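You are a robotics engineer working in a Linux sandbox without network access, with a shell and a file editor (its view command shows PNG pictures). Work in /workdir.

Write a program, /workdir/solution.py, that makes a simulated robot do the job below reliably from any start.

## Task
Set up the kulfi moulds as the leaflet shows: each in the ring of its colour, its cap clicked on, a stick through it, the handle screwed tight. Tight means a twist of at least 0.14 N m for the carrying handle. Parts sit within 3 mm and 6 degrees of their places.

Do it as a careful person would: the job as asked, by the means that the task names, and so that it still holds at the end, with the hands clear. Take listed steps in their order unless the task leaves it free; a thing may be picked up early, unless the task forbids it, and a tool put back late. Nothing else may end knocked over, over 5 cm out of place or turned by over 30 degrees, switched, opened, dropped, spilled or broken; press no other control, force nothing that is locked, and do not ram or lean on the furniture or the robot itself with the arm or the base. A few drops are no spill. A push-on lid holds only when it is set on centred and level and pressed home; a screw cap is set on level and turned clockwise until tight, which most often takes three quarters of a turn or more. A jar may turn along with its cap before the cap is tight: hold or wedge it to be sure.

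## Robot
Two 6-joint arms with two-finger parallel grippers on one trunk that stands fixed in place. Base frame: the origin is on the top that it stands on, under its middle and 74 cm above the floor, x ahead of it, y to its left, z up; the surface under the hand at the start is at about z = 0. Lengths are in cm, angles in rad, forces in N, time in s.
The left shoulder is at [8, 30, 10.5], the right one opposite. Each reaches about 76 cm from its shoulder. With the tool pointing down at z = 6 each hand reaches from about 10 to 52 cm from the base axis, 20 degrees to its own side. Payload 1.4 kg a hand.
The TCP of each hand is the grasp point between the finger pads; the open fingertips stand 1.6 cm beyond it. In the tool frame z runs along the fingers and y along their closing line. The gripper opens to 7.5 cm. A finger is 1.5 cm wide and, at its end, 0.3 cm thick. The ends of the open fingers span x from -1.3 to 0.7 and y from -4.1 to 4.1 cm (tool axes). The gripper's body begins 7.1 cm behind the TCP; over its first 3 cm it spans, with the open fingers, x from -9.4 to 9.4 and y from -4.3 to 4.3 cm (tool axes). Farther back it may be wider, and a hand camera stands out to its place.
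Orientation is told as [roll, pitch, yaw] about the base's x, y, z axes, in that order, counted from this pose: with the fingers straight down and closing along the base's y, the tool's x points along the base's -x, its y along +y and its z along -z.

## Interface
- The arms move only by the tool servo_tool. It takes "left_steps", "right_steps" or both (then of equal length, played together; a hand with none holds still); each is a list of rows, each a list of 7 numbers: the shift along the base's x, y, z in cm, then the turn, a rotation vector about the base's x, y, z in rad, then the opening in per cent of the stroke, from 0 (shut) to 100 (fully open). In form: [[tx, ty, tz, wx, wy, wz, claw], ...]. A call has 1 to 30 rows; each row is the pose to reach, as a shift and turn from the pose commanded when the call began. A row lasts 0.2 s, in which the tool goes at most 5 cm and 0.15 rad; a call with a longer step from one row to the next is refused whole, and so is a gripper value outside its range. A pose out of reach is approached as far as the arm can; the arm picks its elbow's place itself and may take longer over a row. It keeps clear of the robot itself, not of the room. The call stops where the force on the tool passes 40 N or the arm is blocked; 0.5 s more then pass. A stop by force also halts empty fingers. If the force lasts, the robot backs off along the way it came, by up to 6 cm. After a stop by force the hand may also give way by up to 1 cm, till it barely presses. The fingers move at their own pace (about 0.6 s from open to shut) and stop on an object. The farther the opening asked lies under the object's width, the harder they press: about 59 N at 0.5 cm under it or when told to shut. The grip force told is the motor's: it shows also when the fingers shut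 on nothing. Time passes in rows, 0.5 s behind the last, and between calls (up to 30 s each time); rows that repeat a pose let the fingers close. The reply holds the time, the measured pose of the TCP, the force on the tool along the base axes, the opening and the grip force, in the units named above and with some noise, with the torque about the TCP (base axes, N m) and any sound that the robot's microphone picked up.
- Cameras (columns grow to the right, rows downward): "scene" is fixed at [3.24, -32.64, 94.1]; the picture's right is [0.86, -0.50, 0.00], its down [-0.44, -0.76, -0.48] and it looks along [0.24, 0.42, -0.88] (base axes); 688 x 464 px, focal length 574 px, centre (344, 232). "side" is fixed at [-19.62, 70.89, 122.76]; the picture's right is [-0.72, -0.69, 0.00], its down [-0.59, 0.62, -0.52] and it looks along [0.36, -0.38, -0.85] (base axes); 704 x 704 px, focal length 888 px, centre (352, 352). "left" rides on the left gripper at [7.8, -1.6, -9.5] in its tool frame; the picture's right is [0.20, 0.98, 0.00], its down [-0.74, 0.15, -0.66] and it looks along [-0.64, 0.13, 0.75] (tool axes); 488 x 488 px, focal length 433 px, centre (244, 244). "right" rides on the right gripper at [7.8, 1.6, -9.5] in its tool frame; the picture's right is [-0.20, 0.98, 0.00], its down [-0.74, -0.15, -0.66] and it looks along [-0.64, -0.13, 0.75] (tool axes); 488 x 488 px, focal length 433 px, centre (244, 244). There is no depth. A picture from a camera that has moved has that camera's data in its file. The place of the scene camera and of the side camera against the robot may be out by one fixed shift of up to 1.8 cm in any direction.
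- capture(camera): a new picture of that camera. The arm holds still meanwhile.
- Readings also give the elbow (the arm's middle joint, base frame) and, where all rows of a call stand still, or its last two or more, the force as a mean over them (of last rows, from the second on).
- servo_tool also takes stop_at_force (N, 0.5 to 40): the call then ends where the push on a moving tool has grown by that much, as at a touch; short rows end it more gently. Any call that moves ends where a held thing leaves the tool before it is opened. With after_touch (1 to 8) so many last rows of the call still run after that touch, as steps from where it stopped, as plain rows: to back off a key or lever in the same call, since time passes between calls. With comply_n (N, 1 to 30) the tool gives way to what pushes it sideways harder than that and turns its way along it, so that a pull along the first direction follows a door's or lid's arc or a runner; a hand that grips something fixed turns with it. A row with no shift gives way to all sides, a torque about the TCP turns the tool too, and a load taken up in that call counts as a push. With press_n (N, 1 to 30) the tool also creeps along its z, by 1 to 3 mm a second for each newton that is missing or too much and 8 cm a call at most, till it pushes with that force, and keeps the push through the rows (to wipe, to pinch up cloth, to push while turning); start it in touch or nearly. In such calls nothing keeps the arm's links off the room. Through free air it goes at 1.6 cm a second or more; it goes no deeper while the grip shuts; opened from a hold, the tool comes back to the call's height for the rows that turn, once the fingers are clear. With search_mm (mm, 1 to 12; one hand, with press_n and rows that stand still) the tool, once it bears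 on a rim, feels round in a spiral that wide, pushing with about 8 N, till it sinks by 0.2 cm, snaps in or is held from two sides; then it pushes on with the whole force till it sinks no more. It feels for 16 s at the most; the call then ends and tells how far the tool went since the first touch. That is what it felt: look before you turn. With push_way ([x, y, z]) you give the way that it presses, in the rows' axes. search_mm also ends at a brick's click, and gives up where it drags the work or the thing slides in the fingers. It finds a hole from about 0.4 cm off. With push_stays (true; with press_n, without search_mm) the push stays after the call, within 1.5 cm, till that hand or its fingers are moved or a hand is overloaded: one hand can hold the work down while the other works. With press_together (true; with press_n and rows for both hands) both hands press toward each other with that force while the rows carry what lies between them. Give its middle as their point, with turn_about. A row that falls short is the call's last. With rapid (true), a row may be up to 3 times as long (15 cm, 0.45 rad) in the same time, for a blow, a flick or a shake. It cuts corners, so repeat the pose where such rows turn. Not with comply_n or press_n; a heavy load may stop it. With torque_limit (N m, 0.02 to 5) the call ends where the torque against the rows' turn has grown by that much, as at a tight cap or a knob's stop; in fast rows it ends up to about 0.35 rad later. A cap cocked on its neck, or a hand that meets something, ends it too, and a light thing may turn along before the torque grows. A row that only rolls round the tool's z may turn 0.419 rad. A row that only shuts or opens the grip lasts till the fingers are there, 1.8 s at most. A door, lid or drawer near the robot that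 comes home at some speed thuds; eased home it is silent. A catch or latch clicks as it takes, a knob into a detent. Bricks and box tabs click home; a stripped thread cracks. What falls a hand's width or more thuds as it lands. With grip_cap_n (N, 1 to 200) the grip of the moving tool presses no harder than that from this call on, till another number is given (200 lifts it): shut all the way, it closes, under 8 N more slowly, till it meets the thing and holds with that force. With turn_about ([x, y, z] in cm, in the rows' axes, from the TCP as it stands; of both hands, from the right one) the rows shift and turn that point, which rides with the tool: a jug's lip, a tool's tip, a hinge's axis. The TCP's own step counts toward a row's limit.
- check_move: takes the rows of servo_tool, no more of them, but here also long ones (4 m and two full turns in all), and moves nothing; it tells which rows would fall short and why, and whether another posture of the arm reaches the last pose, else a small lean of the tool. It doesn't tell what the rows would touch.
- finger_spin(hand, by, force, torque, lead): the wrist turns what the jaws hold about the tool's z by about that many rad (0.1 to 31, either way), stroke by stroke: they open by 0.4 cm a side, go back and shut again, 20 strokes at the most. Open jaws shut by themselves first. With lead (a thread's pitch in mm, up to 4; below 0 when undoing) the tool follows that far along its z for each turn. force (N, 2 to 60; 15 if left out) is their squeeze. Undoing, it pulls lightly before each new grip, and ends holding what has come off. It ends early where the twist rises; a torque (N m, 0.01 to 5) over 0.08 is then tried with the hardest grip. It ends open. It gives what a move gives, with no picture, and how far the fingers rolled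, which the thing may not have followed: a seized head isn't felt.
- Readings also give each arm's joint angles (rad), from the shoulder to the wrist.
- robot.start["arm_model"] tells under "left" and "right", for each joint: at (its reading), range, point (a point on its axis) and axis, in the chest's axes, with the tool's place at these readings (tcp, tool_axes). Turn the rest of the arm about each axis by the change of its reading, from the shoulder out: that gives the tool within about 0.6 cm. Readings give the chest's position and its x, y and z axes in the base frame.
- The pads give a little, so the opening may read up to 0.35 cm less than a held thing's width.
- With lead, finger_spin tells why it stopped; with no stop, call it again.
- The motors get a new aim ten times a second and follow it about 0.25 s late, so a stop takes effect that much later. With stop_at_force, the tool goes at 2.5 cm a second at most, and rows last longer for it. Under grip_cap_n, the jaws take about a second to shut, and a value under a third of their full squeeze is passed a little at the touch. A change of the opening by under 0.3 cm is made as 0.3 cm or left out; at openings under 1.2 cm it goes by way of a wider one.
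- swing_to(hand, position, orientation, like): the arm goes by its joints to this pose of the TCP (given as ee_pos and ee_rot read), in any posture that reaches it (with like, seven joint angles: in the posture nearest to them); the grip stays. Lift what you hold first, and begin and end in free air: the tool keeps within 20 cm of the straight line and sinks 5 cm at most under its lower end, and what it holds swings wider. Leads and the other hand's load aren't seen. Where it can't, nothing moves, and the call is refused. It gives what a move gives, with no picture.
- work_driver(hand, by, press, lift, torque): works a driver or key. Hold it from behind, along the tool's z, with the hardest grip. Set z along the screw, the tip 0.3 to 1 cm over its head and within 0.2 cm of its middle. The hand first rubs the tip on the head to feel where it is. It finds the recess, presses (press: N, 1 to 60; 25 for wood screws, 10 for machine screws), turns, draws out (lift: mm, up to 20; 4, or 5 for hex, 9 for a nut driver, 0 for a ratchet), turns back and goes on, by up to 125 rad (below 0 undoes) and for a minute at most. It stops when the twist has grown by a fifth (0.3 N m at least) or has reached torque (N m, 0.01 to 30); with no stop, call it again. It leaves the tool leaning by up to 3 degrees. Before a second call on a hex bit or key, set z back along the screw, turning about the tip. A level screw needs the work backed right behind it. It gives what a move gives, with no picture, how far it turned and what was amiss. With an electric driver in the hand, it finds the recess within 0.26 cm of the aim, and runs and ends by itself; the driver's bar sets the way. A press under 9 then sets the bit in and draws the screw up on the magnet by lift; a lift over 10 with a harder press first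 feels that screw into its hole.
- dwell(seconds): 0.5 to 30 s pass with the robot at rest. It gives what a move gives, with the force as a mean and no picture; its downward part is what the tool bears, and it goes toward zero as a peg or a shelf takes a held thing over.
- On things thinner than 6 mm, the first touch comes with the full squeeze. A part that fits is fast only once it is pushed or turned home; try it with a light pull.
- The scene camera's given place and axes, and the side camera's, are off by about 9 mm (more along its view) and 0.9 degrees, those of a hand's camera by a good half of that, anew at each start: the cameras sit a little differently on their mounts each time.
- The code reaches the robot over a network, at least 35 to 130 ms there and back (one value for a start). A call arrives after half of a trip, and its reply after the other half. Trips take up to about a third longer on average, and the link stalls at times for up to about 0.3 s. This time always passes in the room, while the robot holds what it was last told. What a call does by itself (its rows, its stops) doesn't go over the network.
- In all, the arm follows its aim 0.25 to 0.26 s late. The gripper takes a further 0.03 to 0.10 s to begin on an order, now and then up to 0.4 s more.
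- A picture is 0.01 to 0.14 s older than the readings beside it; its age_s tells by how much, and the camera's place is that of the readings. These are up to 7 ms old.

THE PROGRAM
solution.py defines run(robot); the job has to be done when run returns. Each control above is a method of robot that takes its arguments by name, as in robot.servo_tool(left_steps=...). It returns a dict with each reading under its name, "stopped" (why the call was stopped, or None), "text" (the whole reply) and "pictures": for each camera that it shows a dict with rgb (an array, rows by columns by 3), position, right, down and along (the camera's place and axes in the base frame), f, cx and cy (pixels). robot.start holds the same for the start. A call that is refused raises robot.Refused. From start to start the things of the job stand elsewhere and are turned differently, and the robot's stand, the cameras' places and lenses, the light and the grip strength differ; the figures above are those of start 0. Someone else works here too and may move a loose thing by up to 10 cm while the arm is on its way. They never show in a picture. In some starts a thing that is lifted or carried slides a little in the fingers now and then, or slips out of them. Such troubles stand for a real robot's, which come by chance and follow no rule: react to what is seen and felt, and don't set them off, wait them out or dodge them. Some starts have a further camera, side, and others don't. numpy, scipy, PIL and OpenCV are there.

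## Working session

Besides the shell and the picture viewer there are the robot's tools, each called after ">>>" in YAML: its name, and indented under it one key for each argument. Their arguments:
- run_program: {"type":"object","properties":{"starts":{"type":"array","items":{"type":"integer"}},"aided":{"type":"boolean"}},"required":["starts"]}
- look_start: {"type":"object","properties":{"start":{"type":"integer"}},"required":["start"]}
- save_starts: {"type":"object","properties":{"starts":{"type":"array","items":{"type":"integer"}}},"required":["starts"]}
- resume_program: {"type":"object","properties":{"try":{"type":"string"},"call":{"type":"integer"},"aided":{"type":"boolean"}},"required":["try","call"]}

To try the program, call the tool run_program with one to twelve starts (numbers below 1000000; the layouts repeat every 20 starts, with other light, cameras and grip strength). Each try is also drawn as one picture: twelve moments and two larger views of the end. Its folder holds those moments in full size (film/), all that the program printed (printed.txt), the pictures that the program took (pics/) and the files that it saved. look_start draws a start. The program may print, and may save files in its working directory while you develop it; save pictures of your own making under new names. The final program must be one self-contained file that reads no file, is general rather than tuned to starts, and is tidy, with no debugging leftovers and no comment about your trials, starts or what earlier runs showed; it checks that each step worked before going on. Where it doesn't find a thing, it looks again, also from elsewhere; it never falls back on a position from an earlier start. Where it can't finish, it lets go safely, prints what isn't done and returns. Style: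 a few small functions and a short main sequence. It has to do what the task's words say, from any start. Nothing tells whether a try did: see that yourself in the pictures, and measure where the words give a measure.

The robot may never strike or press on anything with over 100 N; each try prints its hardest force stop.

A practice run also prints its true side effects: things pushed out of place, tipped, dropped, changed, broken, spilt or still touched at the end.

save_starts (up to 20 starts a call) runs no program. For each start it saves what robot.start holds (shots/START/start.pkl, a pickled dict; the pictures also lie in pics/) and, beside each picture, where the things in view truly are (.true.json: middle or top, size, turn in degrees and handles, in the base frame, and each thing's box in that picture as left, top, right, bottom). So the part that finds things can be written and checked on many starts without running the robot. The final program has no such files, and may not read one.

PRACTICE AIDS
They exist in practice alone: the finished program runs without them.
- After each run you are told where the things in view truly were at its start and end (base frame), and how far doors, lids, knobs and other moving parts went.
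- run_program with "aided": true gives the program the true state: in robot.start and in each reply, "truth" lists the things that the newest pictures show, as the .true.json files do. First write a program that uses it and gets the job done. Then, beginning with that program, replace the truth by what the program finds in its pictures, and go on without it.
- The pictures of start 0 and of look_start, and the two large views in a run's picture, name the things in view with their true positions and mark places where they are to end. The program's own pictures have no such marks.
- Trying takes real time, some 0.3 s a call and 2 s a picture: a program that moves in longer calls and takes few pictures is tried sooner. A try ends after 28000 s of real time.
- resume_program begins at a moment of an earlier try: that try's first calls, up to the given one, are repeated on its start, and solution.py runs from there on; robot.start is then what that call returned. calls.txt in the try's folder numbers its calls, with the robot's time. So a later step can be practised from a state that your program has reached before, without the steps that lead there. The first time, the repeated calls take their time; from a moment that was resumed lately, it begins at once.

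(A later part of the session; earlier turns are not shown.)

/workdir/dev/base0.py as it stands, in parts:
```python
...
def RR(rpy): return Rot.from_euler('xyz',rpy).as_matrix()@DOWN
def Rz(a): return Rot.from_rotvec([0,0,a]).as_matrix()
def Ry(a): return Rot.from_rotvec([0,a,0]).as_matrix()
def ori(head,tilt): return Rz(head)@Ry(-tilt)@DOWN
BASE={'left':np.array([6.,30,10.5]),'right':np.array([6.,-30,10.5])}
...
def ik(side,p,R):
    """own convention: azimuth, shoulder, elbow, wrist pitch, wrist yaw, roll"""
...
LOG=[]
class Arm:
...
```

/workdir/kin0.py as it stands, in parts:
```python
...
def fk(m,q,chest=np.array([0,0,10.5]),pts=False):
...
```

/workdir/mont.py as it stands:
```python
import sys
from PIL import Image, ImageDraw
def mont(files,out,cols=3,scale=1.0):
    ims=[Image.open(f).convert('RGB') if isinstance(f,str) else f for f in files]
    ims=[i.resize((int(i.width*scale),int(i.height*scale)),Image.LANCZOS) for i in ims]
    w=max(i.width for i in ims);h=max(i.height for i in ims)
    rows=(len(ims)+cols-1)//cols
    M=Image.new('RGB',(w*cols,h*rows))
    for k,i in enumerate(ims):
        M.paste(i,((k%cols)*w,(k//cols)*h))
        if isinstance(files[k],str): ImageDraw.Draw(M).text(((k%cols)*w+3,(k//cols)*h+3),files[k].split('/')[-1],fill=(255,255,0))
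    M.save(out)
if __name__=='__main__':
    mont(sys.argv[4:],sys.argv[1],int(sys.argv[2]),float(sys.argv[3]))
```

View /workdir/v/m.png

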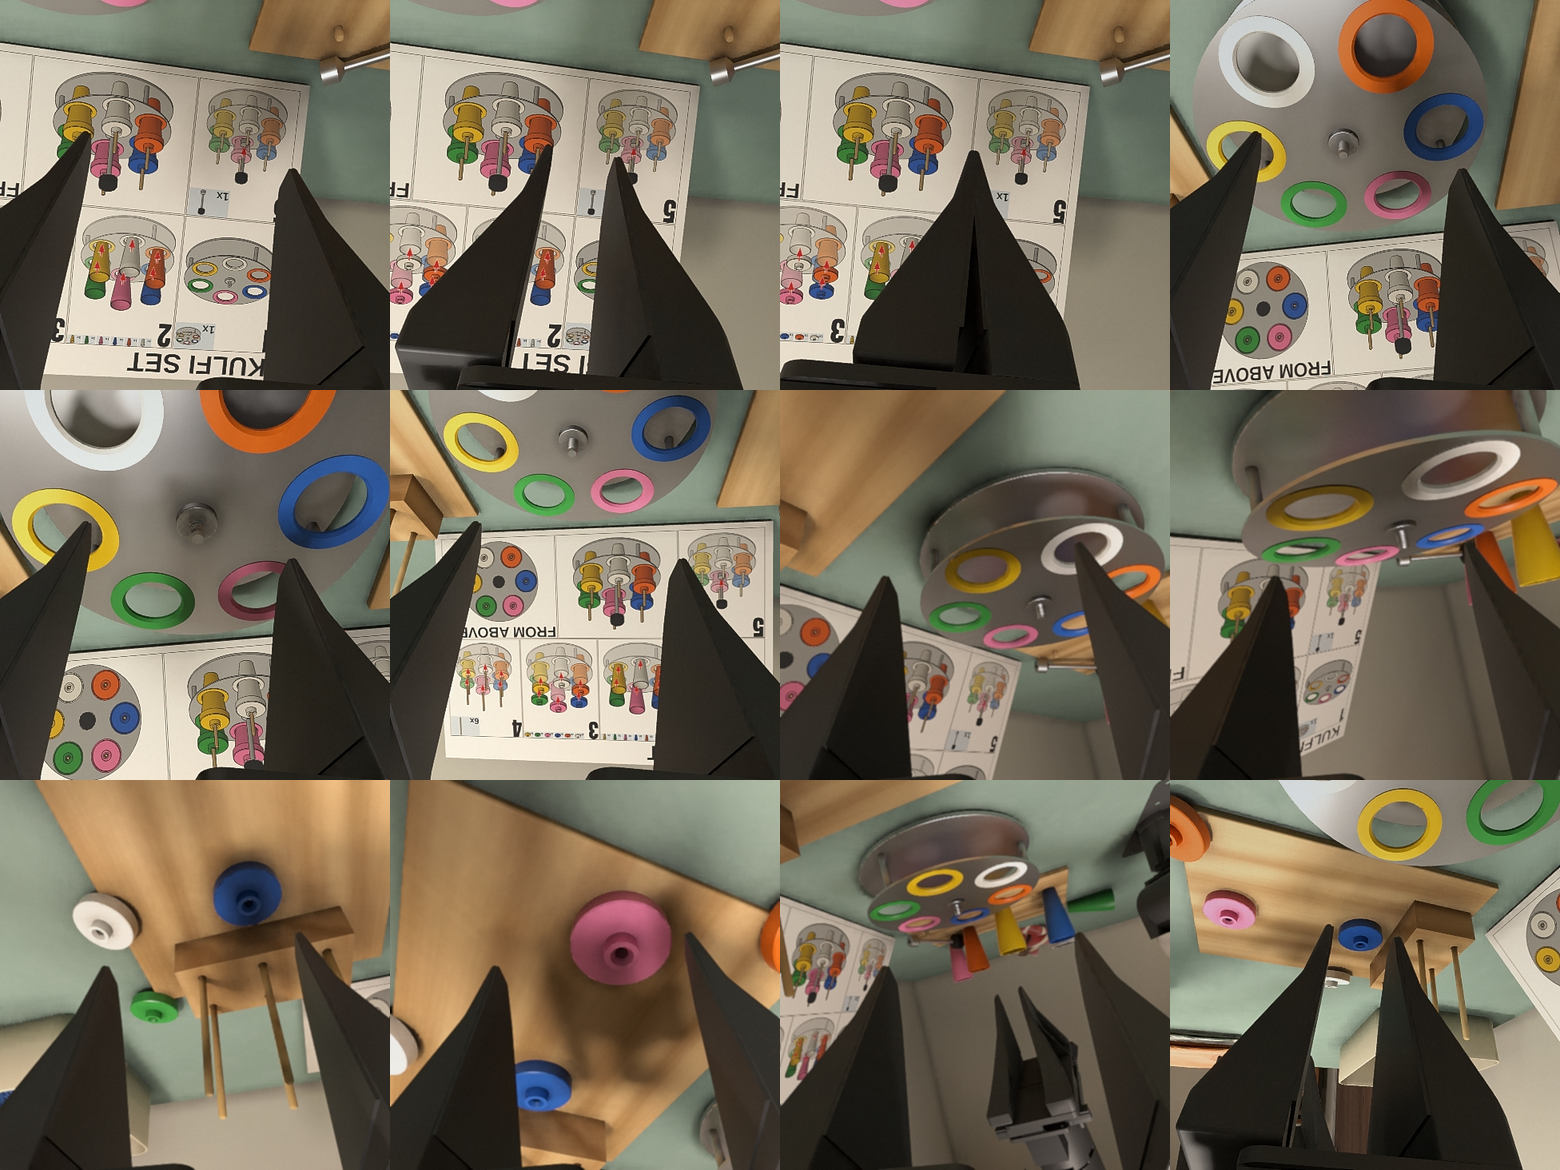

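```bash
cd /workdir; cat > dev/vis0.py <<'E'
import numpy as np,cv2,pickle
from scipy.spatial.transform import Rotation as Rot
from scipy.optimize import least_squares
from scipy.ndimage import map_coordinates
np.set_printoptions(precision=3,suppress=True,linewidth=160)
class Cam:
    def __init__(s,pic):
        s.p=np.array(pic['position'],float);M=np.array([pic['right'],pic['down'],pic['along']]).T
        s.R=Rot.from_matrix(M).as_matrix();s.f=pic['f'];s.c=np.array([pic['cx'],pic['cy']])-0.5;s.rgb=pic['rgb']
        s.im=cv2.GaussianBlur(pic['rgb'].astype(np.float32),(0,0),.8)
    def moved(s,x):
        import copy
        c=copy.copy(s);c.p=s.p+x[:3];c.R=Rot.from_rotvec(x[3:6]).as_matrix()@s.R;return c
    def px(s,P):
        q=(np.asarray(P)-s.p)@s.R;return s.c+s.f*q[...,:2]/q[...,2:]
    def ray(s,uv):
        d=s.R@np.r_[(np.array(uv)-s.c)/s.f,1];return d/np.linalg.norm(d)
    def onz(s,uv,z):
        d=s.ray(uv);return s.p+d*(z-s.p[2])/d[2]
    def samp(s,uv):
        return cv2.remap(s.im,uv[...,0].astype(np.float32),uv[...,1].astype(np.float32),cv2.INTER_LINEAR,borderMode=cv2.BORDER_REPLICATE)
def circ(c,r,n=40):
    a=np.arange(n)*2*np.pi/n
    return np.array(c)+r*np.c_[np.cos(a),np.sin(a),0*a]
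def edges(cam,P,rng):
    uv=cam.px(P);t=np.roll(uv,-1,0)-np.roll(uv,1,0);t/=np.linalg.norm(t,axis=1)[:,None];n=np.c_[t[:,1],-t[:,0]]
    if ((uv-uv.mean(0))*n).sum()<0:n=-n
    s=np.arange(-rng,rng+.01,.25)
    pr=cam.samp(uv[:,None]+n[:,None]*s[None,:,None])
    g=np.linalg.norm(pr[:,4:]-pr[:,:-4],axis=2);s=s[2:-2]
    k=np.clip((g*np.exp(-.5*(s/rng)**2)).argmax(1),1,len(s)-2);i=np.arange(len(k))
    a,b,c=g[i,k-1],g[i,k],g[i,k+1];off=np.clip(.5*(a-c)/np.minimum(a-2*b+c,-1e-6),-1,1)*.25
    h,w=cam.im.shape[:2]
    dark=pr.max(2).min(1)<45
    ok=(b>5)&(uv>rng).all(1)&(uv[:,0]<w-rng)&(uv[:,1]<h-rng)&~dark
    return uv+n*(s[k]+off)[:,None],n,ok
E
cat > /tmp/a.py <<'E'
import sys;sys.path.insert(0,'dev')
from vis0 import *
from base0 import RR
L=pickle.load(open('runs/003_start0/log.pkl','rb'))
c=Cam(L[19]['pic'])
hsv=cv2.cvtColor(c.rgb,cv2.COLOR_RGB2HSV)
def blobs(c):
    hsv=cv2.cvtColor(cv2.GaussianBlur(c.rgb,(0,0),1),cv2.COLOR_RGB2HSV).astype(int);H,S,V=hsv[...,0],hsv[...,1],hsv[...,2]
    M={'pink':((H>160)&(S>60)),'blue':((H>100)&(H<120)&(S>110)),'orange':((H>5)&(H<15)&(S>180)),'yellow':((H>19)&(H<32)&(S>130)),'green':((H>50)&(H<75)&(S>110))}
    return {k:(m&(V>50)).astype(np.float32) for k,m in M.items()}
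names=['pink','blue','orange','white','yellow','green']
def rings(g,n=40):
    Rc,ro,z=g
    return [circ([33+Rc*np.cos(a),21+Rc*np.sin(a),z],ro,n) for a in np.radians(30+60*np.arange(6))]
from scipy.optimize import minimize
g=np.array([6.8,2.55,5.0])
ids=[*range(5,19),*range(26,32),36,19,20]
X={}
for i in ids:
    c=Cam(L[i]['pic']);B=blobs(c)
    Bs={k:cv2.GaussianBlur(m,(0,0),4 if i not in(19,20) else 1.5) for k,m in B.items()}
    def sc(x):
        cc=c.moved(x);return -sum(map_coordinates(Bs[k],cc.px(r).T[::-1],order=1).mean() for k,r in zip(names,rings(g-[0,.3,0])) if k in Bs)
    best=min(((sc(np.r_[0,0,0,c.R@[a,b,0]]),a,b) for a in np.arange(-.15,.15,.012) for b in np.arange(-.15,.15,.012)))
    S=np.array([1,1,1,.05,.05,.05])
    x=minimize(lambda x:sc(x*S)+.01*x[:3]@x[:3],np.r_[0,0,0,c.R@[best[1],best[2],0]]/S,method='Powell').x*S
    X[i]=x
C={i:Cam(L[i]['pic']) for i in ids}
for rng in(7,5,3,2.5,2):
    obs={i:[edges(C[i].moved(X[i]),r,rng if i not in(19,20) else min(rng,2.5)) for r in rings(g)] for i in ids}
    def res1(i,x,g):
        cc=C[i].moved(x);return np.concatenate([(((cc.px(r)-e)*n).sum(1))[ok] for r,(e,n,ok) in zip(rings(g),obs[i])]+[x[:3]*.1])
    def res(v): return np.concatenate([res1(i,v[1+6*k:7+6*k],[g[0],v[0],g[2]]) for k,i in enumerate(ids)])
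    r=least_squares(res,np.r_[g[1],np.concatenate([X[i] for i in ids])],loss='cauchy',f_scale=.5,max_nfev=8,x_scale='jac')
    g[1]=r.x[0];X={i:r.x[1+6*k:7+6*k] for k,i in enumerate(ids)};print(g)
out=[]
for i in ids:
    c=C[i];cc=c.moved(X[i]);rr=res1(i,X[i],g);side=L[i]['cam']
    s=f"{i:2d} {side:5s} {L[i]['tag']:7s} n={len(rr)} med={np.median(abs(rr)):.2f} dpos {X[i][:3]} drot {np.degrees(X[i][3:]).round(1)}"
    if side in('left','right'):
        rd=L[i]['read'];p=np.array(rd[side+'_ee_pos']);R=RR(rd[side+'_ee_rot'])
        p2=cc.p+Rot.from_rotvec(X[i][3:]).as_matrix()@(p-c.p)
        s+=f" dTCP {(p2-p).round(2)} rot_tool {np.degrees(R.T@X[i][3:]).round(1)}"
    print(s)
    im=c.rgb.copy()
    for r in rings(g):
        for u in cc.px(r): cv2.circle(im,tuple(np.round(u).astype(int)),1,(255,0,0),-1)
    out.append(im)
pickle.dump((g,X),open('/tmp/cal.pkl','wb'))
from mont import *
mont([Image.fromarray(o) for o in out[:21:2]],'v/m.png',4,.7)
E
PYTHONPATH=. python3 /tmp/a.py
```

```text
Traceback (most recent call last):
  File "/tmp/a.py", line 2, in <module>
    from vis0 import *
  File "/workdir/dev/vis0.py", line 1, in <module>
    import numpy as np,cv2,pickle
ModuleNotFoundError: No module named 'cv2'
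```

```bash
cd /workdir; echo $PYTHONPATH; mv mont.py kin0.py dev/; python3 /tmp/a.py
```

```text
[6.8   2.675 5.   ]
[6.8  2.68 5.  ]
[6.8   2.681 5.   ]
[6.8  2.68 5.  ]
[6.8   2.678 5.   ]
 5 left  -15,0   n=230 med=0.23 dpos [ 0.244  0.22  -1.18 ] drot [ 1.3 -2.7 -3.4] dTCP [ 0.63 -0.05 -0.81] rot_tool [-2.  -2.3  3.4]
 6 left  -15,0   n=213 med=0.21 dpos [ 0.126  0.357 -1.16 ] drot [ 1.4 -2.8 -3.4] dTCP [ 0.56  0.12 -0.78] rot_tool [-2.1 -2.4  3.3]
 7 left  -15,0   n=183 med=0.20 dpos [ 0.149  0.314 -1.061] drot [ 1.5 -2.9 -3.2] dTCP [ 0.57  0.09 -0.66] rot_tool [-2.1 -2.4  3.2]
 8 left  -15,0   n=192 med=0.20 dpos [ 0.108  0.32  -1.191] drot [ 1.3 -3.  -3.2] dTCP [ 0.55  0.08 -0.79] rot_tool [-2.  -2.5  3.2]
 9 left  -60,0   n=180 med=0.26 dpos [ 0.571 -0.564 -0.706] drot [ 1.1 -2.3 -3.5] dTCP [ 0.58 -0.69 -0.62] rot_tool [-2.5 -0.1  3.5]
10 left  -90,0   n=212 med=0.26 dpos [ 0.616 -1.09  -0.419] drot [ 1.  -1.8 -3.5] dTCP [ 0.44 -1.01 -0.51] rot_tool [-1.8  1.   3.5]
11 left  30,0    n=197 med=0.19 dpos [-0.618  0.528 -1.302] drot [ 1.7 -2.7 -3.3] dTCP [ 0.11  0.44 -0.85] rot_tool [-0.2 -3.2  3.3]
12 left  70,0    n=226 med=0.20 dpos [-1.153  0.162 -1.153] drot [ 1.9 -2.2 -3.3] dTCP [-0.33  0.39 -0.84] rot_tool [ 1.4 -2.6  3.2]
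13 left  -15,20  n=173 med=0.23 dpos [ 0.398  0.307 -1.092] drot [ 2.1 -2.8 -2.9] dTCP [ 0.63  0.   -0.61] rot_tool [-1.6 -2.2  3.6]
14 left  -15,20  n=202 med=0.24 dpos [ 0.44   0.224 -0.899] drot [ 2.2 -2.9 -2.5] dTCP [ 0.68 -0.   -0.42] rot_tool [-1.9 -2.2  3.3]
15 left  -15,35  n=176 med=0.18 dpos [ 0.553  0.174 -0.677] drot [ 2.7 -2.9 -1.7] dTCP [ 0.66 -0.03 -0.17] rot_tool [-1.8 -2.1  3.3]
16 left  -70,25  n=139 med=0.90 dpos [ 1.395  0.346 -0.558] drot [-1.3 -0.3 -3.3] dTCP [ 0.84 -0.07 -0.3 ] rot_tool [ 1.6 -1.4  2.9]
17 left  40,25   n=169 med=0.21 dpos [-0.427  0.553 -0.939] drot [ 2.3 -1.9 -2.8] dTCP [ 0.13  0.38 -0.36] rot_tool [ 0.7 -2.9  2.8]
18 left  -15,0   n=233 med=0.22 dpos [ 0.203  0.198 -1.224] drot [ 1.4 -2.8 -3.6] dTCP [ 0.62 -0.08 -0.84] rot_tool [-2.1 -2.4  3.6]
26 right 60,20   n=212 med=0.21 dpos [-0.388 -0.27  -0.843] drot [-1.7  3.3 -4.5] dTCP [-0.14 -1.   -1.48] rot_tool [-0.3  3.2  4.9]
27 right 60,20   n=207 med=0.22 dpos [-0.296 -0.577 -0.693] drot [-2.   3.3 -4.3] dTCP [-0.08 -1.29 -1.36] rot_tool [-0.4  3.4  4.7]
28 right 60,35   n=240 med=0.21 dpos [-0.299 -0.786 -1.107] drot [-1.7  4.2 -3.4] dTCP [-0.03 -1.33 -1.91] rot_tool [-0.4  3.5  4.4]
29 right 60,45   n=243 med=0.21 dpos [-0.261 -0.84  -1.255] drot [-1.4  4.7 -2.6] dTCP [ 0.04 -1.23 -2.12] rot_tool [-0.5  3.6  4.2]
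30 right 40,35   n=213 med=0.24 dpos [-0.148 -0.404 -1.221] drot [-0.8  3.5 -3.3] dTCP [-0.01 -1.03 -1.93] rot_tool [0.5 3.2 3.7]
31 right 60,35   n=243 med=0.21 dpos [-0.476 -0.445 -1.202] drot [-1.4  4.1 -3.3] dTCP [-0.22 -0.98 -1.97] rot_tool [-0.4  3.4  4.2]
36 right         n=243 med=0.23 dpos [-0.789 -0.229 -1.077] drot [-1.7  5.7 -2.8] dTCP [-0.33 -0.38 -1.65] rot_tool [-1.9  1.8  6. ]
19 scene         n=243 med=0.16 dpos [ 2.     2.434 -3.843] drot [-0.6 -1.2  0.5]
20 side          n=139 med=0.21 dpos [ 0.277 -2.714 -4.591] drot [-0.4 -0.7  0.2]
```

```bash
cd /workdir; sed -i 's/g=np.array(\[6.8,2.55,5.0\])/g=np.array([6.5,2.55,5.0])/' /tmp/a.py; cp /tmp/a.py dev/cal1.py; python3 dev/cal1.py | tail -4; cat > /tmp/b.py <<'E'
import sys;sys.path.insert(0,'dev')
from vis0 import *
from base0 import RR
from kin0 import fk
L=pickle.load(open('runs/003_start0/log.pkl','rb'));g,X=pickle.load(open('/tmp/cal.pkl','rb'))
st=pickle.load(open('shots/0/start.pkl','rb'))
for side in('left','right'):
  m=st['arm_model'][side];ids=[i for i in X if L[i]['cam']==side and i!=16]
  D=[]
  for i in ids:
    c=Cam(L[i]['pic']);cc=c.moved(X[i]);q=np.array(L[i]['read'][side+'_joint angles']);p,R=fk(m,q)
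    D.append((q,R.T@(c.p-p),R.T@c.R,cc))
  print(side,'mount',np.mean([d[1] for d in D],0),np.std([d[1] for d in D],0)); print(np.mean([d[2] for d in D],0))
  def res(v,show=False):
    out=[]
    for q,mp,mR,cc in D:
        p,R=fk(m,q+np.insert(v[:6],2,0))
        Rc=R@Rot.from_rotvec(v[9:12]).as_matrix()@mR;pc=p+R@(mp+v[6:9])+[0,0,v[12]]
        e=Rot.from_matrix(cc.R@Rc.T).as_rotvec()
        out.append(np.r_[cc.p-pc,np.degrees(e)])
    if show: print(np.array(out).round(2))
    return np.r_[(np.array(out)/[.1,.1,.1,.3,.3,.3]).ravel(),v[:6]/.05,v[6:9]/.4,v[9:12]/.01,v[12]/.2]
  r=least_squares(res,np.zeros(13));v=r.x;print('joint off',np.degrees(v[:6]),'mount',v[6:9],np.degrees(v[9:12]),v[12]);res(v,True)
E
python3 /tmp/b.py
```

```text
31 right 60,35   n=243 med=0.21 dpos [ 0.143  0.556 -1.858] drot [-1.4  4.1 -3.3] dTCP [ 0.39  0.03 -2.63] rot_tool [-0.4  3.4  4.3]
36 right         n=243 med=0.20 dpos [-0.452  1.392 -1.648] drot [-1.7  5.6 -2.8] dTCP [ 0.01  1.24 -2.22] rot_tool [-1.9  1.9  6. ]
19 scene         n=243 med=0.17 dpos [ 3.214  4.642 -7.656] drot [-0.6 -1.2  0.5]
20 side          n=142 med=0.43 dpos [ 0.688 -6.411 -5.45 ] drot [ 0.6 -0.5  1.1]
left mount [ 7.733 -1.573 -9.442] [0.038 0.053 0.024]
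[[ 0.202 -0.739 -0.643]
 [ 0.979  0.152  0.133]
 [-0.    -0.657  0.754]]
joint off [ 1.897 -1.565  3.227 -3.069  2.1   -1.59 ] mount [-1.06   0.313  0.754] [-0.219 -0.652 -0.02 ] -0.16150470648585044
[[ 0.02 -0.12 -0.09 -0.21  0.01  0.03]
 [-0.03  0.09  0.02 -0.16 -0.1   0.14]
 [-0.05  0.13  0.15 -0.06 -0.15  0.24]
 [-0.1   0.13 -0.03 -0.22 -0.24  0.23]
 [-0.03 -0.03  0.05 -0.1   0.16 -0.03]
 [ 0.17 -0.2   0.11 -0.03  0.27 -0.05]
 [-0.14  0.15 -0.03 -0.32 -0.17  0.17]
 [ 0.09  0.05  0.02 -0.23 -0.15  0.18]
 [-0.13 -0.06 -0.37  0.24 -0.02 -0.28]
 [ 0.05 -0.08  0.15  0.34 -0.03  0.1 ]
 [ 0.03 -0.11  0.22  0.77 -0.04  0.15]
 [-0.02 -0.   -0.16  0.27  0.43  0.13]
 [ 0.04 -0.19 -0.09 -0.11 -0.09 -0.16]]
right mount [ 7.812  1.55  -9.457] [0.025 0.022 0.027]
[[-0.203 -0.738 -0.644]
 [ 0.979 -0.153 -0.133]
 [-0.    -0.657  0.754]]
joint off [-0.083  0.55   2.88  -0.541 -1.239  3.903] mount [-0.745 -0.849  0.914] [0.582 0.401 0.487] 0.14821259099336148
[[-0.09  0.23 -0.    0.07 -0.16 -0.48]
 [ 0.04 -0.1   0.41 -0.04 -0.05 -0.23]
 [-0.   -0.44  0.11 -0.13  0.04  0.01]
 [ 0.16 -0.2   0.02 -0.17  0.07  0.22]
 [ 0.07  0.32 -0.07  0.14 -0.21  0.11]
 [-0.16  0.01 -0.24 -0.01 -0.09  0.11]
 [ 0.06  0.44 -0.21 -0.22  0.04  0.11]]
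```

```bash
cd /workdir; sed -i 's/g=np.array(\[6.5,2.55,5.0\])/g=np.array([7.0,2.75,4.8])/' dev/cal1.py; python3 dev/cal1.py | tail -24 | cut -c1-150; python3 /tmp/b.py
```

```text
[7.    2.756 4.8  ]
 5 left  -15,0   n=231 med=0.23 dpos [-0.168  0.286 -0.81 ] drot [ 1.4 -2.7 -3.4] dTCP [ 0.22  0.02 -0.44] rot_tool [-2.  -2.3  3.4]
 6 left  -15,0   n=213 med=0.20 dpos [-0.216  0.393 -0.851] drot [ 1.4 -2.8 -3.4] dTCP [ 0.22  0.15 -0.48] rot_tool [-2.1 -2.4  3.3]
 7 left  -15,0   n=183 med=0.20 dpos [-0.152  0.337 -0.831] drot [ 1.5 -2.9 -3.2] dTCP [ 0.27  0.11 -0.43] rot_tool [-2.1 -2.4  3.2]
 8 left  -15,0   n=192 med=0.20 dpos [-0.213  0.335 -0.902] drot [ 1.3 -3.  -3.2] dTCP [ 0.24  0.1  -0.5 ] rot_tool [-2.  -2.5  3.2]
 9 left  -60,0   n=180 med=0.24 dpos [ 0.402 -0.262 -0.419] drot [ 1.  -2.3 -3.5] dTCP [ 0.42 -0.4  -0.32] rot_tool [-2.6 -0.2  3.5]
10 left  -90,0   n=212 med=0.25 dpos [ 0.575 -0.674 -0.08 ] drot [ 1.  -1.8 -3.5] dTCP [ 0.39 -0.6  -0.17] rot_tool [-1.8  1.   3.5]
11 left  30,0    n=197 med=0.21 dpos [-0.839  0.297 -0.989] drot [ 1.7 -2.7 -3.2] dTCP [-0.12  0.21 -0.54] rot_tool [-0.2 -3.1  3.3]
12 left  70,0    n=226 med=0.21 dpos [-1.219 -0.244 -0.851] drot [ 1.9 -2.3 -3.3] dTCP [-0.4  -0.01 -0.54] rot_tool [ 1.5 -2.6  3.2]
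13 left  -15,20  n=173 med=0.23 dpos [-0.102  0.399 -0.688] drot [ 2.2 -2.8 -2.8] dTCP [ 0.13  0.1  -0.21] rot_tool [-1.7 -2.2  3.6]
14 left  -15,20  n=202 med=0.23 dpos [ 0.007  0.309 -0.687] drot [ 2.2 -2.8 -2.5] dTCP [ 0.24  0.08 -0.22] rot_tool [-1.8 -2.1  3.3]
15 left  -15,35  n=177 med=0.18 dpos [ 0.071  0.258 -0.561] drot [ 2.7 -2.9 -1.7] dTCP [ 0.18  0.06 -0.05] rot_tool [-1.8 -2.1  3.3]
16 left  -70,25  n=134 med=0.35 dpos [ 0.182  0.176 -0.9  ] drot [ 0.3 -4.2 -2.6] dTCP [ 0.11 -0.03 -0.57] rot_tool [-2.6 -1.2  4. ]
17 left  40,25   n=169 med=0.20 dpos [-0.703  0.186 -0.741] drot [ 2.3 -1.9 -2.8] dTCP [-0.15  0.01 -0.16] rot_tool [ 0.7 -2.9  2.8]
18 left  -15,0   n=233 med=0.23 dpos [-0.226  0.277 -0.859] drot [ 1.4 -2.8 -3.6] dTCP [ 0.2  -0.   -0.48] rot_tool [-2.1 -2.4  3.6]
26 right 60,20   n=212 med=0.20 dpos [-0.808 -1.04  -0.51 ] drot [-1.7  3.3 -4.5] dTCP [-0.56 -1.77 -1.15] rot_tool [-0.3  3.2  4.9]
27 right 60,20   n=207 med=0.23 dpos [-0.676 -1.219 -0.477] drot [-2.   3.3 -4.3] dTCP [-0.45 -1.94 -1.14] rot_tool [-0.4  3.4  4.7]
28 right 60,35   n=240 med=0.21 dpos [-0.641 -1.308 -0.991] drot [-1.7  4.2 -3.4] dTCP [-0.38 -1.86 -1.8 ] rot_tool [-0.4  3.5  4.4]
29 right 60,45   n=243 med=0.21 dpos [-0.602 -1.384 -1.272] drot [-1.4  4.7 -2.6] dTCP [-0.3  -1.77 -2.13] rot_tool [-0.5  3.6  4.2]
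30 right 40,35   n=213 med=0.23 dpos [-0.598 -0.922 -1.071] drot [-0.8  3.6 -3.3] dTCP [-0.47 -1.55 -1.79] rot_tool [0.5 3.3 3.6]
31 right 60,35   n=243 med=0.21 dpos [-0.871 -1.108 -0.965] drot [-1.4  4.1 -3.3] dTCP [-0.62 -1.64 -1.74] rot_tool [-0.4  3.4  4.2]
36 right         n=243 med=0.22 dpos [-1.033 -1.319 -0.893] drot [-1.7  5.6 -2.8] dTCP [-0.57 -1.47 -1.46] rot_tool [-1.9  1.8  6. ]
19 scene         n=243 med=0.15 dpos [ 1.132  0.883 -1.679] drot [-0.6 -1.3  0.5]
20 side          n=140 med=0.22 dpos [-2.022 -1.347 -1.818] drot [-0.4 -1.1  0.3]
left mount [ 7.733 -1.573 -9.442] [0.038 0.053 0.024]
[[ 0.202 -0.739 -0.643]
 [ 0.979  0.152  0.133]
 [-0.    -0.657  0.754]]
joint off [ 1.803 -1.236  1.414 -1.545  2.09  -1.643] mount [-0.098  0.125  0.1  ] [-0.209 -0.685  0.014] -0.2808726534435075
[[-0.06 -0.06 -0.   -0.2  -0.    0.03]
 [-0.04  0.1  -0.08 -0.15 -0.12  0.14]
 [ 0.03  0.1  -0.09 -0.07 -0.15  0.22]
 [-0.03  0.08 -0.14 -0.21 -0.26  0.23]
 [ 0.05 -0.08 -0.06 -0.04  0.08 -0.03]
 [ 0.08 -0.13  0.05 -0.01  0.22 -0.07]
 [-0.02  0.15 -0.09 -0.35 -0.18  0.16]
 [ 0.03  0.01 -0.07 -0.27 -0.17  0.18]
 [-0.18 -0.    0.13  0.22 -0.03 -0.28]
 [-0.03 -0.04  0.13  0.33  0.01  0.07]
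 [-0.08 -0.09  0.22  0.74 -0.03  0.16]
 [ 0.02 -0.06 -0.04  0.2   0.38  0.12]
 [-0.11 -0.1  -0.03 -0.11 -0.12 -0.17]]
right mount [ 7.812  1.55  -9.457] [0.025 0.022 0.027]
[[-0.203 -0.738 -0.644]
 [ 0.979 -0.153 -0.133]
 [-0.    -0.657  0.754]]
joint off [-1.087  0.597  0.882  1.853 -0.636  3.266] mount [ 0.816 -0.185 -0.067] [-0.482  0.08   0.256] -0.03175907612708645
[[-0.05 -0.   -0.04  0.06 -0.31 -0.4 ]
 [ 0.03 -0.03  0.04 -0.12 -0.23 -0.18]
 [-0.   -0.03 -0.03 -0.09  0.11  0.04]
 [ 0.07 -0.06 -0.04 -0.01  0.29  0.3 ]
 [ 0.06  0.01 -0.06  0.18  0.13  0.14]
 [-0.16  0.02 -0.05  0.04 -0.    0.15]
 [ 0.03  0.02  0.17 -0.   -0.12  0.09]]
```

```bash
cd /workdir; cat >> dev/base0.py <<'E'
def fkq(side,q):
    az,q2,q3,q4,q5,q6=q
    fore=q2+q3-np.pi/2;pit=fore+q4
    A=Rz(az);B=A@Ry(pit)
    w=BASE[side]+A@([2,0,0]+Ry(q2)@[0,0,26.4]+Ry(fore)@[24.5,0,6])+B@[7.4,0,0]
    R=B@Rz(q5)@Ry(np.pi/2)@Rz(q6)
    return w+R@[4.4,0,16.63],R
def readq(o,side):
    q=np.array(o[side+'_joint angles']);s=-1 if side=='left' else 1
    return np.array([s*q[0],q[1],q[3],q[4],-s*(q[5]-np.pi/2),s*q[6]])
CALLS=[]
class Proxy:
    def __init__(s,r): s._r=r;s.start=r.start;s.Refused=r.Refused;CALLS.append(('start',{},{k:v for k,v in r.start.items() if k!='pictures'}))
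    def __getattr__(s,n):
        def f(**k):
            o=getattr(s._r,n)(**k);CALLS.append((n,k,{a:b for a,b in o.items() if a!='pictures'}));return o
        return f
def save(): pickle.dump(LOG,open('log.pkl','wb'));pickle.dump(CALLS,open('calls.pkl','wb'))
E
cat > dev/e2.py <<'E'
import builtins
def run(robot):
    global print
    t0=time.time();print=lambda *a,**k:None
    robot=Proxy(robot)
    rng=np.random.default_rng(0)
    A={s:Arm(robot,s) for s in('left','right')}
    C={s:(A[s].p.copy(),A[s].R.copy()) for s in A}
    def cmd(qs,n=1,hold=0):
        k={}
        for s in A:
            p,R=fkq(s,qs[s]);d=p-C[s][0];w=Rot.from_matrix(R@C[s][1].T).as_rotvec();C[s]=(p,R)
            rows=[[*(d*(i+1)/n),*(w*(i+1)/n),100] for i in range(n)]
            k[s+'_steps']=[[float(v) for v in r] for r in rows+[rows[-1]]*hold]
        o=robot.servo_tool(**k);CALLS[-1][1]['q']={s:qs[s].copy() for s in qs}
    q0={'left':ik('left',np.array([33.,29,24]),ori(0,.5)),'right':ik('right',np.array([30.,-29,26]),ori(0,.6))}
    cmd(q0,8,1)
    for k in list(range(1,9))+list(range(7,-9,-1))+list(range(-7,1)):
        cmd({s:q0[s]+k*.006*np.array([1,1,-1,2,2,2]) for s in A})
    for i in range(8):
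        q={s:q0[s]+rng.choice([-1,1],6)*rng.uniform(.02,.06,6) for s in A}
        cmd(q,4,0);cmd(q,1,2)
    q0={'left':ik('left',np.array([36.,0,26]),ori(-.8,.7)),'right':ik('right',np.array([20.,-35,22]),ori(-.4,.4))}
    cmd(q0,12,1)
    for k in [4,8,4,0,-4,-8,-4,0,8,-8,0]:
        cmd({s:q0[s]+k*.006*np.array([1,1,-1,2,2,2]) for s in A},2)
    save();builtins.print('real',t0,time.time()-t0)
E
cat dev/base0.py dev/e2.py > solution.py; python3 - <<'E'
import sys;sys.path.insert(0,'dev')
from base0 import *
st=pickle.load(open('shots/0/start.pkl','rb'))
for s in('left','right'):
    q=readq(st,s);p,R=fkq(s,q);print(q,ik(s,p,R),p,st[s+'_ee_pos'],abs(R-RR(st[s+'_ee_rot'])).max())
E
```

```text
[-0.009  0.44   1.33   1.382 -0.011 -0.012] [-0.009  0.44   1.33   1.382 -0.011 -0.012] [39.795 29.463 11.437] [39.78, 29.44, 11.47] 0.0005371102199483949
[0.009 0.452 1.283 1.426 0.012 0.   ] [ 0.009  0.452  1.283  1.426  0.012 -0.   ] [ 39.813 -29.499  12.224] [39.83, -29.52, 12.24] 0.0019995042918422934
```

>>> run_program:
  starts: [0,2,3,30]

```text
start 0: the program crashed; ended at 60 s after 60 calls; force stops 0; side effects: none; picture: runs/004_start0/film.png
truly, at the start (base frame, cm): kulfi stand middle [33.0, 21.0, 3.3], turned -90.0 degrees; yellow kulfi mould middle [29.4, 38.2, 5.3], turned -112.0 degrees; bamboo stick middle [40.7, 1.5, 7.7], turned 90.0 degrees; green kulfi mould middle [13.4, 55.9, 1.7], turned -94.0 degrees; bamboo stick middle [40.7, -3.5, 7.7], turned 90.0 degrees; pink kulfi mould middle [42.9, 55.9, 5.3], turned -45.0 degrees; bamboo stick middle [40.7, -8.5, 7.7], turned 90.0 degrees; blue kulfi mould middle [21.4, 40.7, 5.3], turned 90.0 degrees; bamboo stick middle [44.7, 1.5, 7.7], turned 90.0 degrees; orange kulfi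 mould middle [37.6, 48.6, 5.3], turned 76.0 degrees; bamboo stick middle [44.7, -3.5, 7.7], turned 90.0 degrees; white kulfi mould middle [21.0, 47.2, 5.3], turned -135.0 degrees; bamboo stick middle [44.7, -8.5, 7.7], turned 90.0 degrees; yellow mould cap middle [7.6, -13.7, 1.0], turned 6.0 degrees; green mould cap middle [47.5, -15.4, 1.4], turned -58.0 degrees; pink mould cap middle [21.7, -3.5, 1.9], turned 90.0 degrees
truly, at the end (base frame, cm): kulfi stand middle [33.0, 21.0, 3.3], turned -90.0 degrees; yellow kulfi mould middle [29.4, 38.2, 5.3], turned -112.0 degrees; bamboo stick middle [40.7, 1.5, 7.7], turned 90.0 degrees; green kulfi mould middle [13.4, 55.9, 1.7], turned -94.0 degrees; bamboo stick middle [40.7, -3.5, 7.7], turned 90.0 degrees; pink kulfi mould middle [42.9, 55.9, 5.3], turned -45.0 degrees; bamboo stick middle [40.7, -8.5, 7.7], turned 90.0 degrees; blue kulfi mould middle [21.4, 40.7, 5.3], turned 90.0 degrees; bamboo stick middle [44.7, 1.5, 7.7], turned 90.0 degrees; orange kulfi mould middle [37.6, 48.6, 5.3], turned 76.0 degrees; bamboo stick middle [44.7, -3.5, 7.7], turned 90.0 degrees; white kulfi mould middle [21.0, 47.2, 5.3], turned -135.0 degrees; bamboo stick middle [44.7, -8.5, 7.7], turned 90.0 degrees; yellow mould cap middle [7.6, -13.7, 1.0], turned 6.0 degrees; green mould cap middle [47.5, -15.4, 1.4], turned -58.0 degrees; pink mould cap middle [21.7, -3.5, 1.9], turned 90.0 degrees
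Traceback (most recent call last):
  File "solution.py", line 106, in run
    cmd({s:q0[s]+k*.006*np.array([1,1,-1,2,2,2]) for s in A},2)
    ~~~^^^^^^^^^^^^^^^^^^^^^^^^^^^^^^^^^^^^^^^^^^^^^^^^^^^^^^^^
  File "solution.py", line 95, in cmd
    o=robot.servo_tool(**k);CALLS[-1][1]['q']={s:qs[s].copy() for s in qs}
  File "solution.py", line 78, in f
    o=getattr(s._r,n)(**k);CALLS.append((n,k,{a:b for a,b in o.items() if a!='pictures'}));return o
Refused: row 1 steps farther than a row can; nothing moved

start 2: the program crashed; ended at 61 s after 60 calls; force stops 0; side effects: none; picture: runs/004_start2/film.png
truly, at the start (base frame, cm): kulfi stand middle [33.0, 11.0, 3.3], turned -90.0 degrees; yellow kulfi mould middle [28.8, 30.5, 5.3], turned 90.0 degrees; bamboo stick middle [42.1, -8.7, 7.7], turned 92.0 degrees; green kulfi mould middle [32.7, 50.9, 1.7], turned 0.0 degrees; bamboo stick middle [42.3, -13.7, 7.7], turned 92.0 degrees; pink kulfi mould middle [44.3, 44.3, 5.3], turned 40.0 degrees; bamboo stick middle [42.4, -18.7, 7.7], turned 92.0 degrees; blue kulfi mould middle [21.3, 27.0, 5.3], turned -16.0 degrees; bamboo stick middle [46.1, -8.6, 7.7], turned 92.0 degrees; orange kulfi mould middle [37.5, 37.4, 5.3], turned 4.0 degrees; bamboo stick middle [46.3, -13.6, 7.7], turned 92.0 degrees; white kulfi mould middle [20.6, 34.9, 5.3], turned 158.0 degrees; bamboo stick middle [46.4, -18.6, 7.7], turned 92.0 degrees; yellow mould cap middle [11.6, -15.9, 1.0], turned 173.0 degrees; green mould cap middle [39.3, -25.5, 1.7], turned 97.0 degrees; pink mould cap middle [23.3, -17.0, 1.9], turned 161.0 degrees
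truly, at the end (base frame, cm): kulfi stand middle [33.0, 11.0, 3.3], turned -90.0 degrees; yellow kulfi mould middle [28.8, 30.5, 5.3], turned 90.0 degrees; bamboo stick middle [42.1, -8.7, 7.7], turned 92.0 degrees; green kulfi mould middle [32.7, 50.9, 1.7], turned 0.0 degrees; bamboo stick middle [42.3, -13.7, 7.7], turned 92.0 degrees; pink kulfi mould middle [44.3, 44.3, 5.3], turned 40.0 degrees; bamboo stick middle [42.4, -18.7, 7.7], turned 92.0 degrees; blue kulfi mould middle [21.3, 27.0, 5.3], turned -16.0 degrees; bamboo stick middle [46.1, -8.6, 7.7], turned 92.0 degrees; orange kulfi mould middle [37.5, 37.4, 5.3], turned 4.0 degrees; bamboo stick middle [46.3, -13.6, 7.7], turned 92.0 degrees; white kulfi mould middle [20.6, 34.9, 5.3], turned 158.0 degrees; bamboo stick middle [46.4, -18.6, 7.7], turned 92.0 degrees; yellow mould cap middle [11.6, -15.9, 1.0], turned 173.0 degrees; green mould cap middle [39.3, -25.5, 1.7], turned 97.0 degrees; pink mould cap middle [23.3, -17.0, 1.9], turned 161.0 degrees
Traceback (most recent call last):
  File "solution.py", line 106, in run
    cmd({s:q0[s]+k*.006*np.array([1,1,-1,2,2,2]) for s in A},2)
    ~~~^^^^^^^^^^^^^^^^^^^^^^^^^^^^^^^^^^^^^^^^^^^^^^^^^^^^^^^^
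  File "solution.py", line 95, in cmd
    o=robot.servo_tool(**k);CALLS[-1][1]['q']={s:qs[s].copy() for s in qs}
  File "solution.py", line 78, in f
    o=getattr(s._r,n)(**k);CALLS.append((n,k,{a:b for a,b in o.items() if a!='pictures'}));return o
Refused: row 1 steps farther than a row can; nothing moved

start 3: the program crashed; ended at 64 s after 60 calls; force stops 0; side effects: none; picture: runs/004_start3/film.png
truly, at the start (base frame, cm): kulfi stand middle [28.0, 16.0, 3.3], turned -90.0 degrees; yellow kulfi mould middle [39.6, 37.0, 5.3], turned 13.0 degrees; bamboo stick middle [35.5, -4.0, 7.7], turned 86.0 degrees; green kulfi mould middle [20.8, 57.6, 1.8], turned 8.0 degrees; bamboo stick middle [35.1, -9.0, 7.7], turned 86.0 degrees; pink kulfi mould middle [21.8, 32.0, 5.3], turned -168.0 degrees; bamboo stick middle [34.8, -14.0, 7.7], turned 86.0 degrees; blue kulfi mould middle [19.3, 39.4, 5.3], turned 37.0 degrees; bamboo stick middle [39.5, -4.3, 7.7], turned 86.0 degrees; orange kulfi mould middle [35.5, 51.3, 5.3], turned 16.0 degrees; bamboo stick middle [39.1, -9.3, 7.7], turned 86.0 degrees; white kulfi mould middle [12.8, 49.7, 5.3], turned -5.0 degrees; bamboo stick middle [38.8, -14.3, 7.7], turned 86.0 degrees; yellow mould cap middle [13.4, -19.1, 1.6], turned 14.0 degrees; green mould cap middle [27.4, -18.2, 1.9], turned 15.0 degrees; pink mould cap middle [18.1, -8.2, 1.9], turned 90.0 degrees
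truly, at the end (base frame, cm): kulfi stand middle [22.8, 15.4, 3.3], turned -93.0 degrees; yellow kulfi mould middle [39.6, 37.0, 5.3], turned 13.0 degrees; bamboo stick middle [35.5, -4.0, 7.7], turned 86.0 degrees; green kulfi mould middle [20.8, 57.6, 1.8], turned 8.0 degrees; bamboo stick middle [35.1, -9.0, 7.7], turned 86.0 degrees; pink kulfi mould middle [21.8, 32.0, 5.3], turned -168.0 degrees; bamboo stick middle [34.8, -14.0, 7.7], turned 86.0 degrees; blue kulfi mould middle [19.3, 39.4, 5.3], turned 37.0 degrees; bamboo stick middle [39.5, -4.3, 7.7], turned 86.0 degrees; orange kulfi mould middle [35.5, 51.3, 5.3], turned 16.0 degrees; bamboo stick middle [39.1, -9.3, 7.7], turned 86.0 degrees; white kulfi mould middle [12.8, 49.7, 5.3], turned -5.0 degrees; bamboo stick middle [38.8, -14.3, 7.7], turned 86.0 degrees; yellow mould cap middle [13.4, -19.1, 1.6], turned 14.0 degrees; green mould cap middle [27.4, -18.2, 1.9], turned 15.0 degrees; pink mould cap middle [18.1, -8.2, 1.9], turned 90.0 degrees
Traceback (most recent call last):
  File "solution.py", line 106, in run
    cmd({s:q0[s]+k*.006*np.array([1,1,-1,2,2,2]) for s in A},2)
    ~~~^^^^^^^^^^^^^^^^^^^^^^^^^^^^^^^^^^^^^^^^^^^^^^^^^^^^^^^^
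  File "solution.py", line 95, in cmd
    o=robot.servo_tool(**k);CALLS[-1][1]['q']={s:qs[s].copy() for s in qs}
  File "solution.py", line 78, in f
    o=getattr(s._r,n)(**k);CALLS.append((n,k,{a:b for a,b in o.items() if a!='pictures'}));return o
Refused: row 1 steps farther than a row can; nothing moved

start 30: the simulator could not run this start; take another
```

```bash
cd /workdir; ls runs; cat runs/00[4-9]*/printed.txt
```

```text
002_start0
003_start0
004_start0
004_start2
004_start3
Traceback (most recent call last):
  File "solution.py", line 106, in run
    cmd({s:q0[s]+k*.006*np.array([1,1,-1,2,2,2]) for s in A},2)
    ~~~^^^^^^^^^^^^^^^^^^^^^^^^^^^^^^^^^^^^^^^^^^^^^^^^^^^^^^^^
  File "solution.py", line 95, in cmd
    o=robot.servo_tool(**k);CALLS[-1][1]['q']={s:qs[s].copy() for s in qs}
  File "solution.py", line 78, in f
    o=getattr(s._r,n)(**k);CALLS.append((n,k,{a:b for a,b in o.items() if a!='pictures'}));return o
Refused: row 1 steps farther than a row can; nothing moved
Traceback (most recent call last):
  File "solution.py", line 106, in run
    cmd({s:q0[s]+k*.006*np.array([1,1,-1,2,2,2]) for s in A},2)
    ~~~^^^^^^^^^^^^^^^^^^^^^^^^^^^^^^^^^^^^^^^^^^^^^^^^^^^^^^^^
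  File "solution.py", line 95, in cmd
    o=robot.servo_tool(**k);CALLS[-1][1]['q']={s:qs[s].copy() for s in qs}
  File "solution.py", line 78, in f
    o=getattr(s._r,n)(**k);CALLS.append((n,k,{a:b for a,b in o.items() if a!='pictures'}));return o
Refused: row 1 steps farther than a row can; nothing moved
Traceback (most recent call last):
  File "solution.py", line 106, in run
    cmd({s:q0[s]+k*.006*np.array([1,1,-1,2,2,2]) for s in A},2)
    ~~~^^^^^^^^^^^^^^^^^^^^^^^^^^^^^^^^^^^^^^^^^^^^^^^^^^^^^^^^
  File "solution.py", line 95, in cmd
    o=robot.servo_tool(**k);CALLS[-1][1]['q']={s:qs[s].copy() for s in qs}
  File "solution.py", line 78, in f
    o=getattr(s._r,n)(**k);CALLS.append((n,k,{a:b for a,b in o.items() if a!='pictures'}));return o
Refused: row 1 steps farther than a row can; nothing moved
```

```bash
cd /workdir; stat -c '%w %y %n' runs/004*/solution.py runs/004*/printed.txt runs/004*/film.png | cut -c12-19,47-55,72-; sed -i 's/for s in A},2)$/for s in A},4)/' dev/e2.py; cat dev/base0.py dev/e2.py > solution.py
```

```text
07:24:39 07:24:39 runs/004_start0/solution.py
07:24:39 07:24:39 runs/004_start2/solution.py
07:24:37 07:24:37 runs/004_start3/solution.py
07:24:39 07:26:27 runs/004_start0/printed.txt
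07:24:39 07:26:28 runs/004_start2/printed.txt
07:24:37 07:26:32 runs/004_start3/printed.txt
07:26:40 00:00:00 runs/004_start0/film.png
07:26:42 00:00:00 runs/004_start2/film.png
07:26:46 00:00:00 runs/004_start3/film.png
```

>>> run_program:
  starts: [0,2]

```text
start 0: the program ran to its end; ended at 67 s after 61 calls; force stops 0; side effects: none; picture: runs/005_start0/film.png
truly, at the start (base frame, cm): kulfi stand middle [33.0, 21.0, 3.3], turned -90.0 degrees; yellow kulfi mould middle [29.4, 38.2, 5.3], turned -112.0 degrees; bamboo stick middle [40.7, 1.5, 7.7], turned 90.0 degrees; green kulfi mould middle [13.4, 55.9, 1.7], turned -94.0 degrees; bamboo stick middle [40.7, -3.5, 7.7], turned 90.0 degrees; pink kulfi mould middle [42.9, 55.9, 5.3], turned -45.0 degrees; bamboo stick middle [40.7, -8.5, 7.7], turned 90.0 degrees; blue kulfi mould middle [21.4, 40.7, 5.3], turned 90.0 degrees; bamboo stick middle [44.7, 1.5, 7.7], turned 90.0 degrees; orange kulfi mould middle [37.6, 48.6, 5.3], turned 76.0 degrees; bamboo stick middle [44.7, -3.5, 7.7], turned 90.0 degrees; white kulfi mould middle [21.0, 47.2, 5.3], turned -135.0 degrees; bamboo stick middle [44.7, -8.5, 7.7], turned 90.0 degrees; yellow mould cap middle [7.6, -13.7, 1.0], turned 6.0 degrees; green mould cap middle [47.5, -15.4, 1.4], turned -58.0 degrees; pink mould cap middle [21.7, -3.5, 1.9], turned 90.0 degrees
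truly, at the end (base frame, cm): kulfi stand middle [33.0, 21.0, 3.3], turned -90.0 degrees; yellow kulfi mould middle [29.4, 38.2, 5.3], turned -112.0 degrees; bamboo stick middle [40.7, 1.5, 7.7], turned 90.0 degrees; green kulfi mould middle [13.4, 55.9, 1.7], turned -94.0 degrees; bamboo stick middle [40.7, -3.5, 7.7], turned 90.0 degrees; pink kulfi mould middle [42.9, 55.9, 5.3], turned -45.0 degrees; bamboo stick middle [40.7, -8.5, 7.7], turned 90.0 degrees; blue kulfi mould middle [21.4, 40.7, 5.3], turned 90.0 degrees; bamboo stick middle [44.7, 1.5, 7.7], turned 90.0 degrees; orange kulfi mould middle [37.6, 48.6, 5.3], turned 76.0 degrees; bamboo stick middle [44.7, -3.5, 7.7], turned 90.0 degrees; white kulfi mould middle [21.0, 47.2, 5.3], turned -135.0 degrees; bamboo stick middle [44.7, -8.5, 7.7], turned 90.0 degrees; yellow mould cap middle [7.6, -13.7, 1.0], turned 6.0 degrees; green mould cap middle [47.5, -15.4, 1.4], turned -58.0 degrees; pink mould cap middle [21.7, -3.5, 1.9], turned 90.0 degrees
real 1798270068.8923507 122.24857473373413

start 2: the program ran to its end; ended at 67 s after 61 calls; force stops 0; side effects: none; picture: runs/005_start2/film.png
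truly, at the start (base frame, cm): kulfi stand middle [33.0, 11.0, 3.3], turned -90.0 degrees; yellow kulfi mould middle [28.8, 30.5, 5.3], turned 90.0 degrees; bamboo stick middle [42.1, -8.7, 7.7], turned 92.0 degrees; green kulfi mould middle [32.7, 50.9, 1.7], turned 0.0 degrees; bamboo stick middle [42.3, -13.7, 7.7], turned 92.0 degrees; pink kulfi mould middle [44.3, 44.3, 5.3], turned 40.0 degrees; bamboo stick middle [42.4, -18.7, 7.7], turned 92.0 degrees; blue kulfi mould middle [21.3, 27.0, 5.3], turned -16.0 degrees; bamboo stick middle [46.1, -8.6, 7.7], turned 92.0 degrees; orange kulfi mould middle [37.5, 37.4, 5.3], turned 4.0 degrees; bamboo stick middle [46.3, -13.6, 7.7], turned 92.0 degrees; white kulfi mould middle [20.6, 34.9, 5.3], turned 158.0 degrees; bamboo stick middle [46.4, -18.6, 7.7], turned 92.0 degrees; yellow mould cap middle [11.6, -15.9, 1.0], turned 173.0 degrees; green mould cap middle [39.3, -25.5, 1.7], turned 97.0 degrees; pink mould cap middle [23.3, -17.0, 1.9], turned 161.0 degrees
truly, at the end (base frame, cm): kulfi stand middle [33.0, 11.0, 3.3], turned -90.0 degrees; yellow kulfi mould middle [28.8, 30.5, 5.3], turned 90.0 degrees; bamboo stick middle [42.1, -8.7, 7.7], turned 92.0 degrees; green kulfi mould middle [32.7, 50.9, 1.7], turned 0.0 degrees; bamboo stick middle [42.3, -13.7, 7.7], turned 92.0 degrees; pink kulfi mould middle [44.3, 44.3, 5.3], turned 40.0 degrees; bamboo stick middle [42.4, -18.7, 7.7], turned 92.0 degrees; blue kulfi mould middle [21.3, 27.0, 5.3], turned -16.0 degrees; bamboo stick middle [46.1, -8.6, 7.7], turned 92.0 degrees; orange kulfi mould middle [37.5, 37.4, 5.3], turned 4.0 degrees; bamboo stick middle [46.3, -13.6, 7.7], turned 92.0 degrees; white kulfi mould middle [20.6, 34.9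, 5.3], turned 158.0 degrees; bamboo stick middle [46.4, -18.6, 7.7], turned 92.0 degrees; yellow mould cap middle [11.6, -15.9, 1.0], turned 173.0 degrees; green mould cap middle [39.3, -25.5, 1.7], turned 97.0 degrees; pink mould cap middle [23.3, -17.0, 1.9], turned 161.0 degrees
real 1798270069.7272835 119.84699583053589
```

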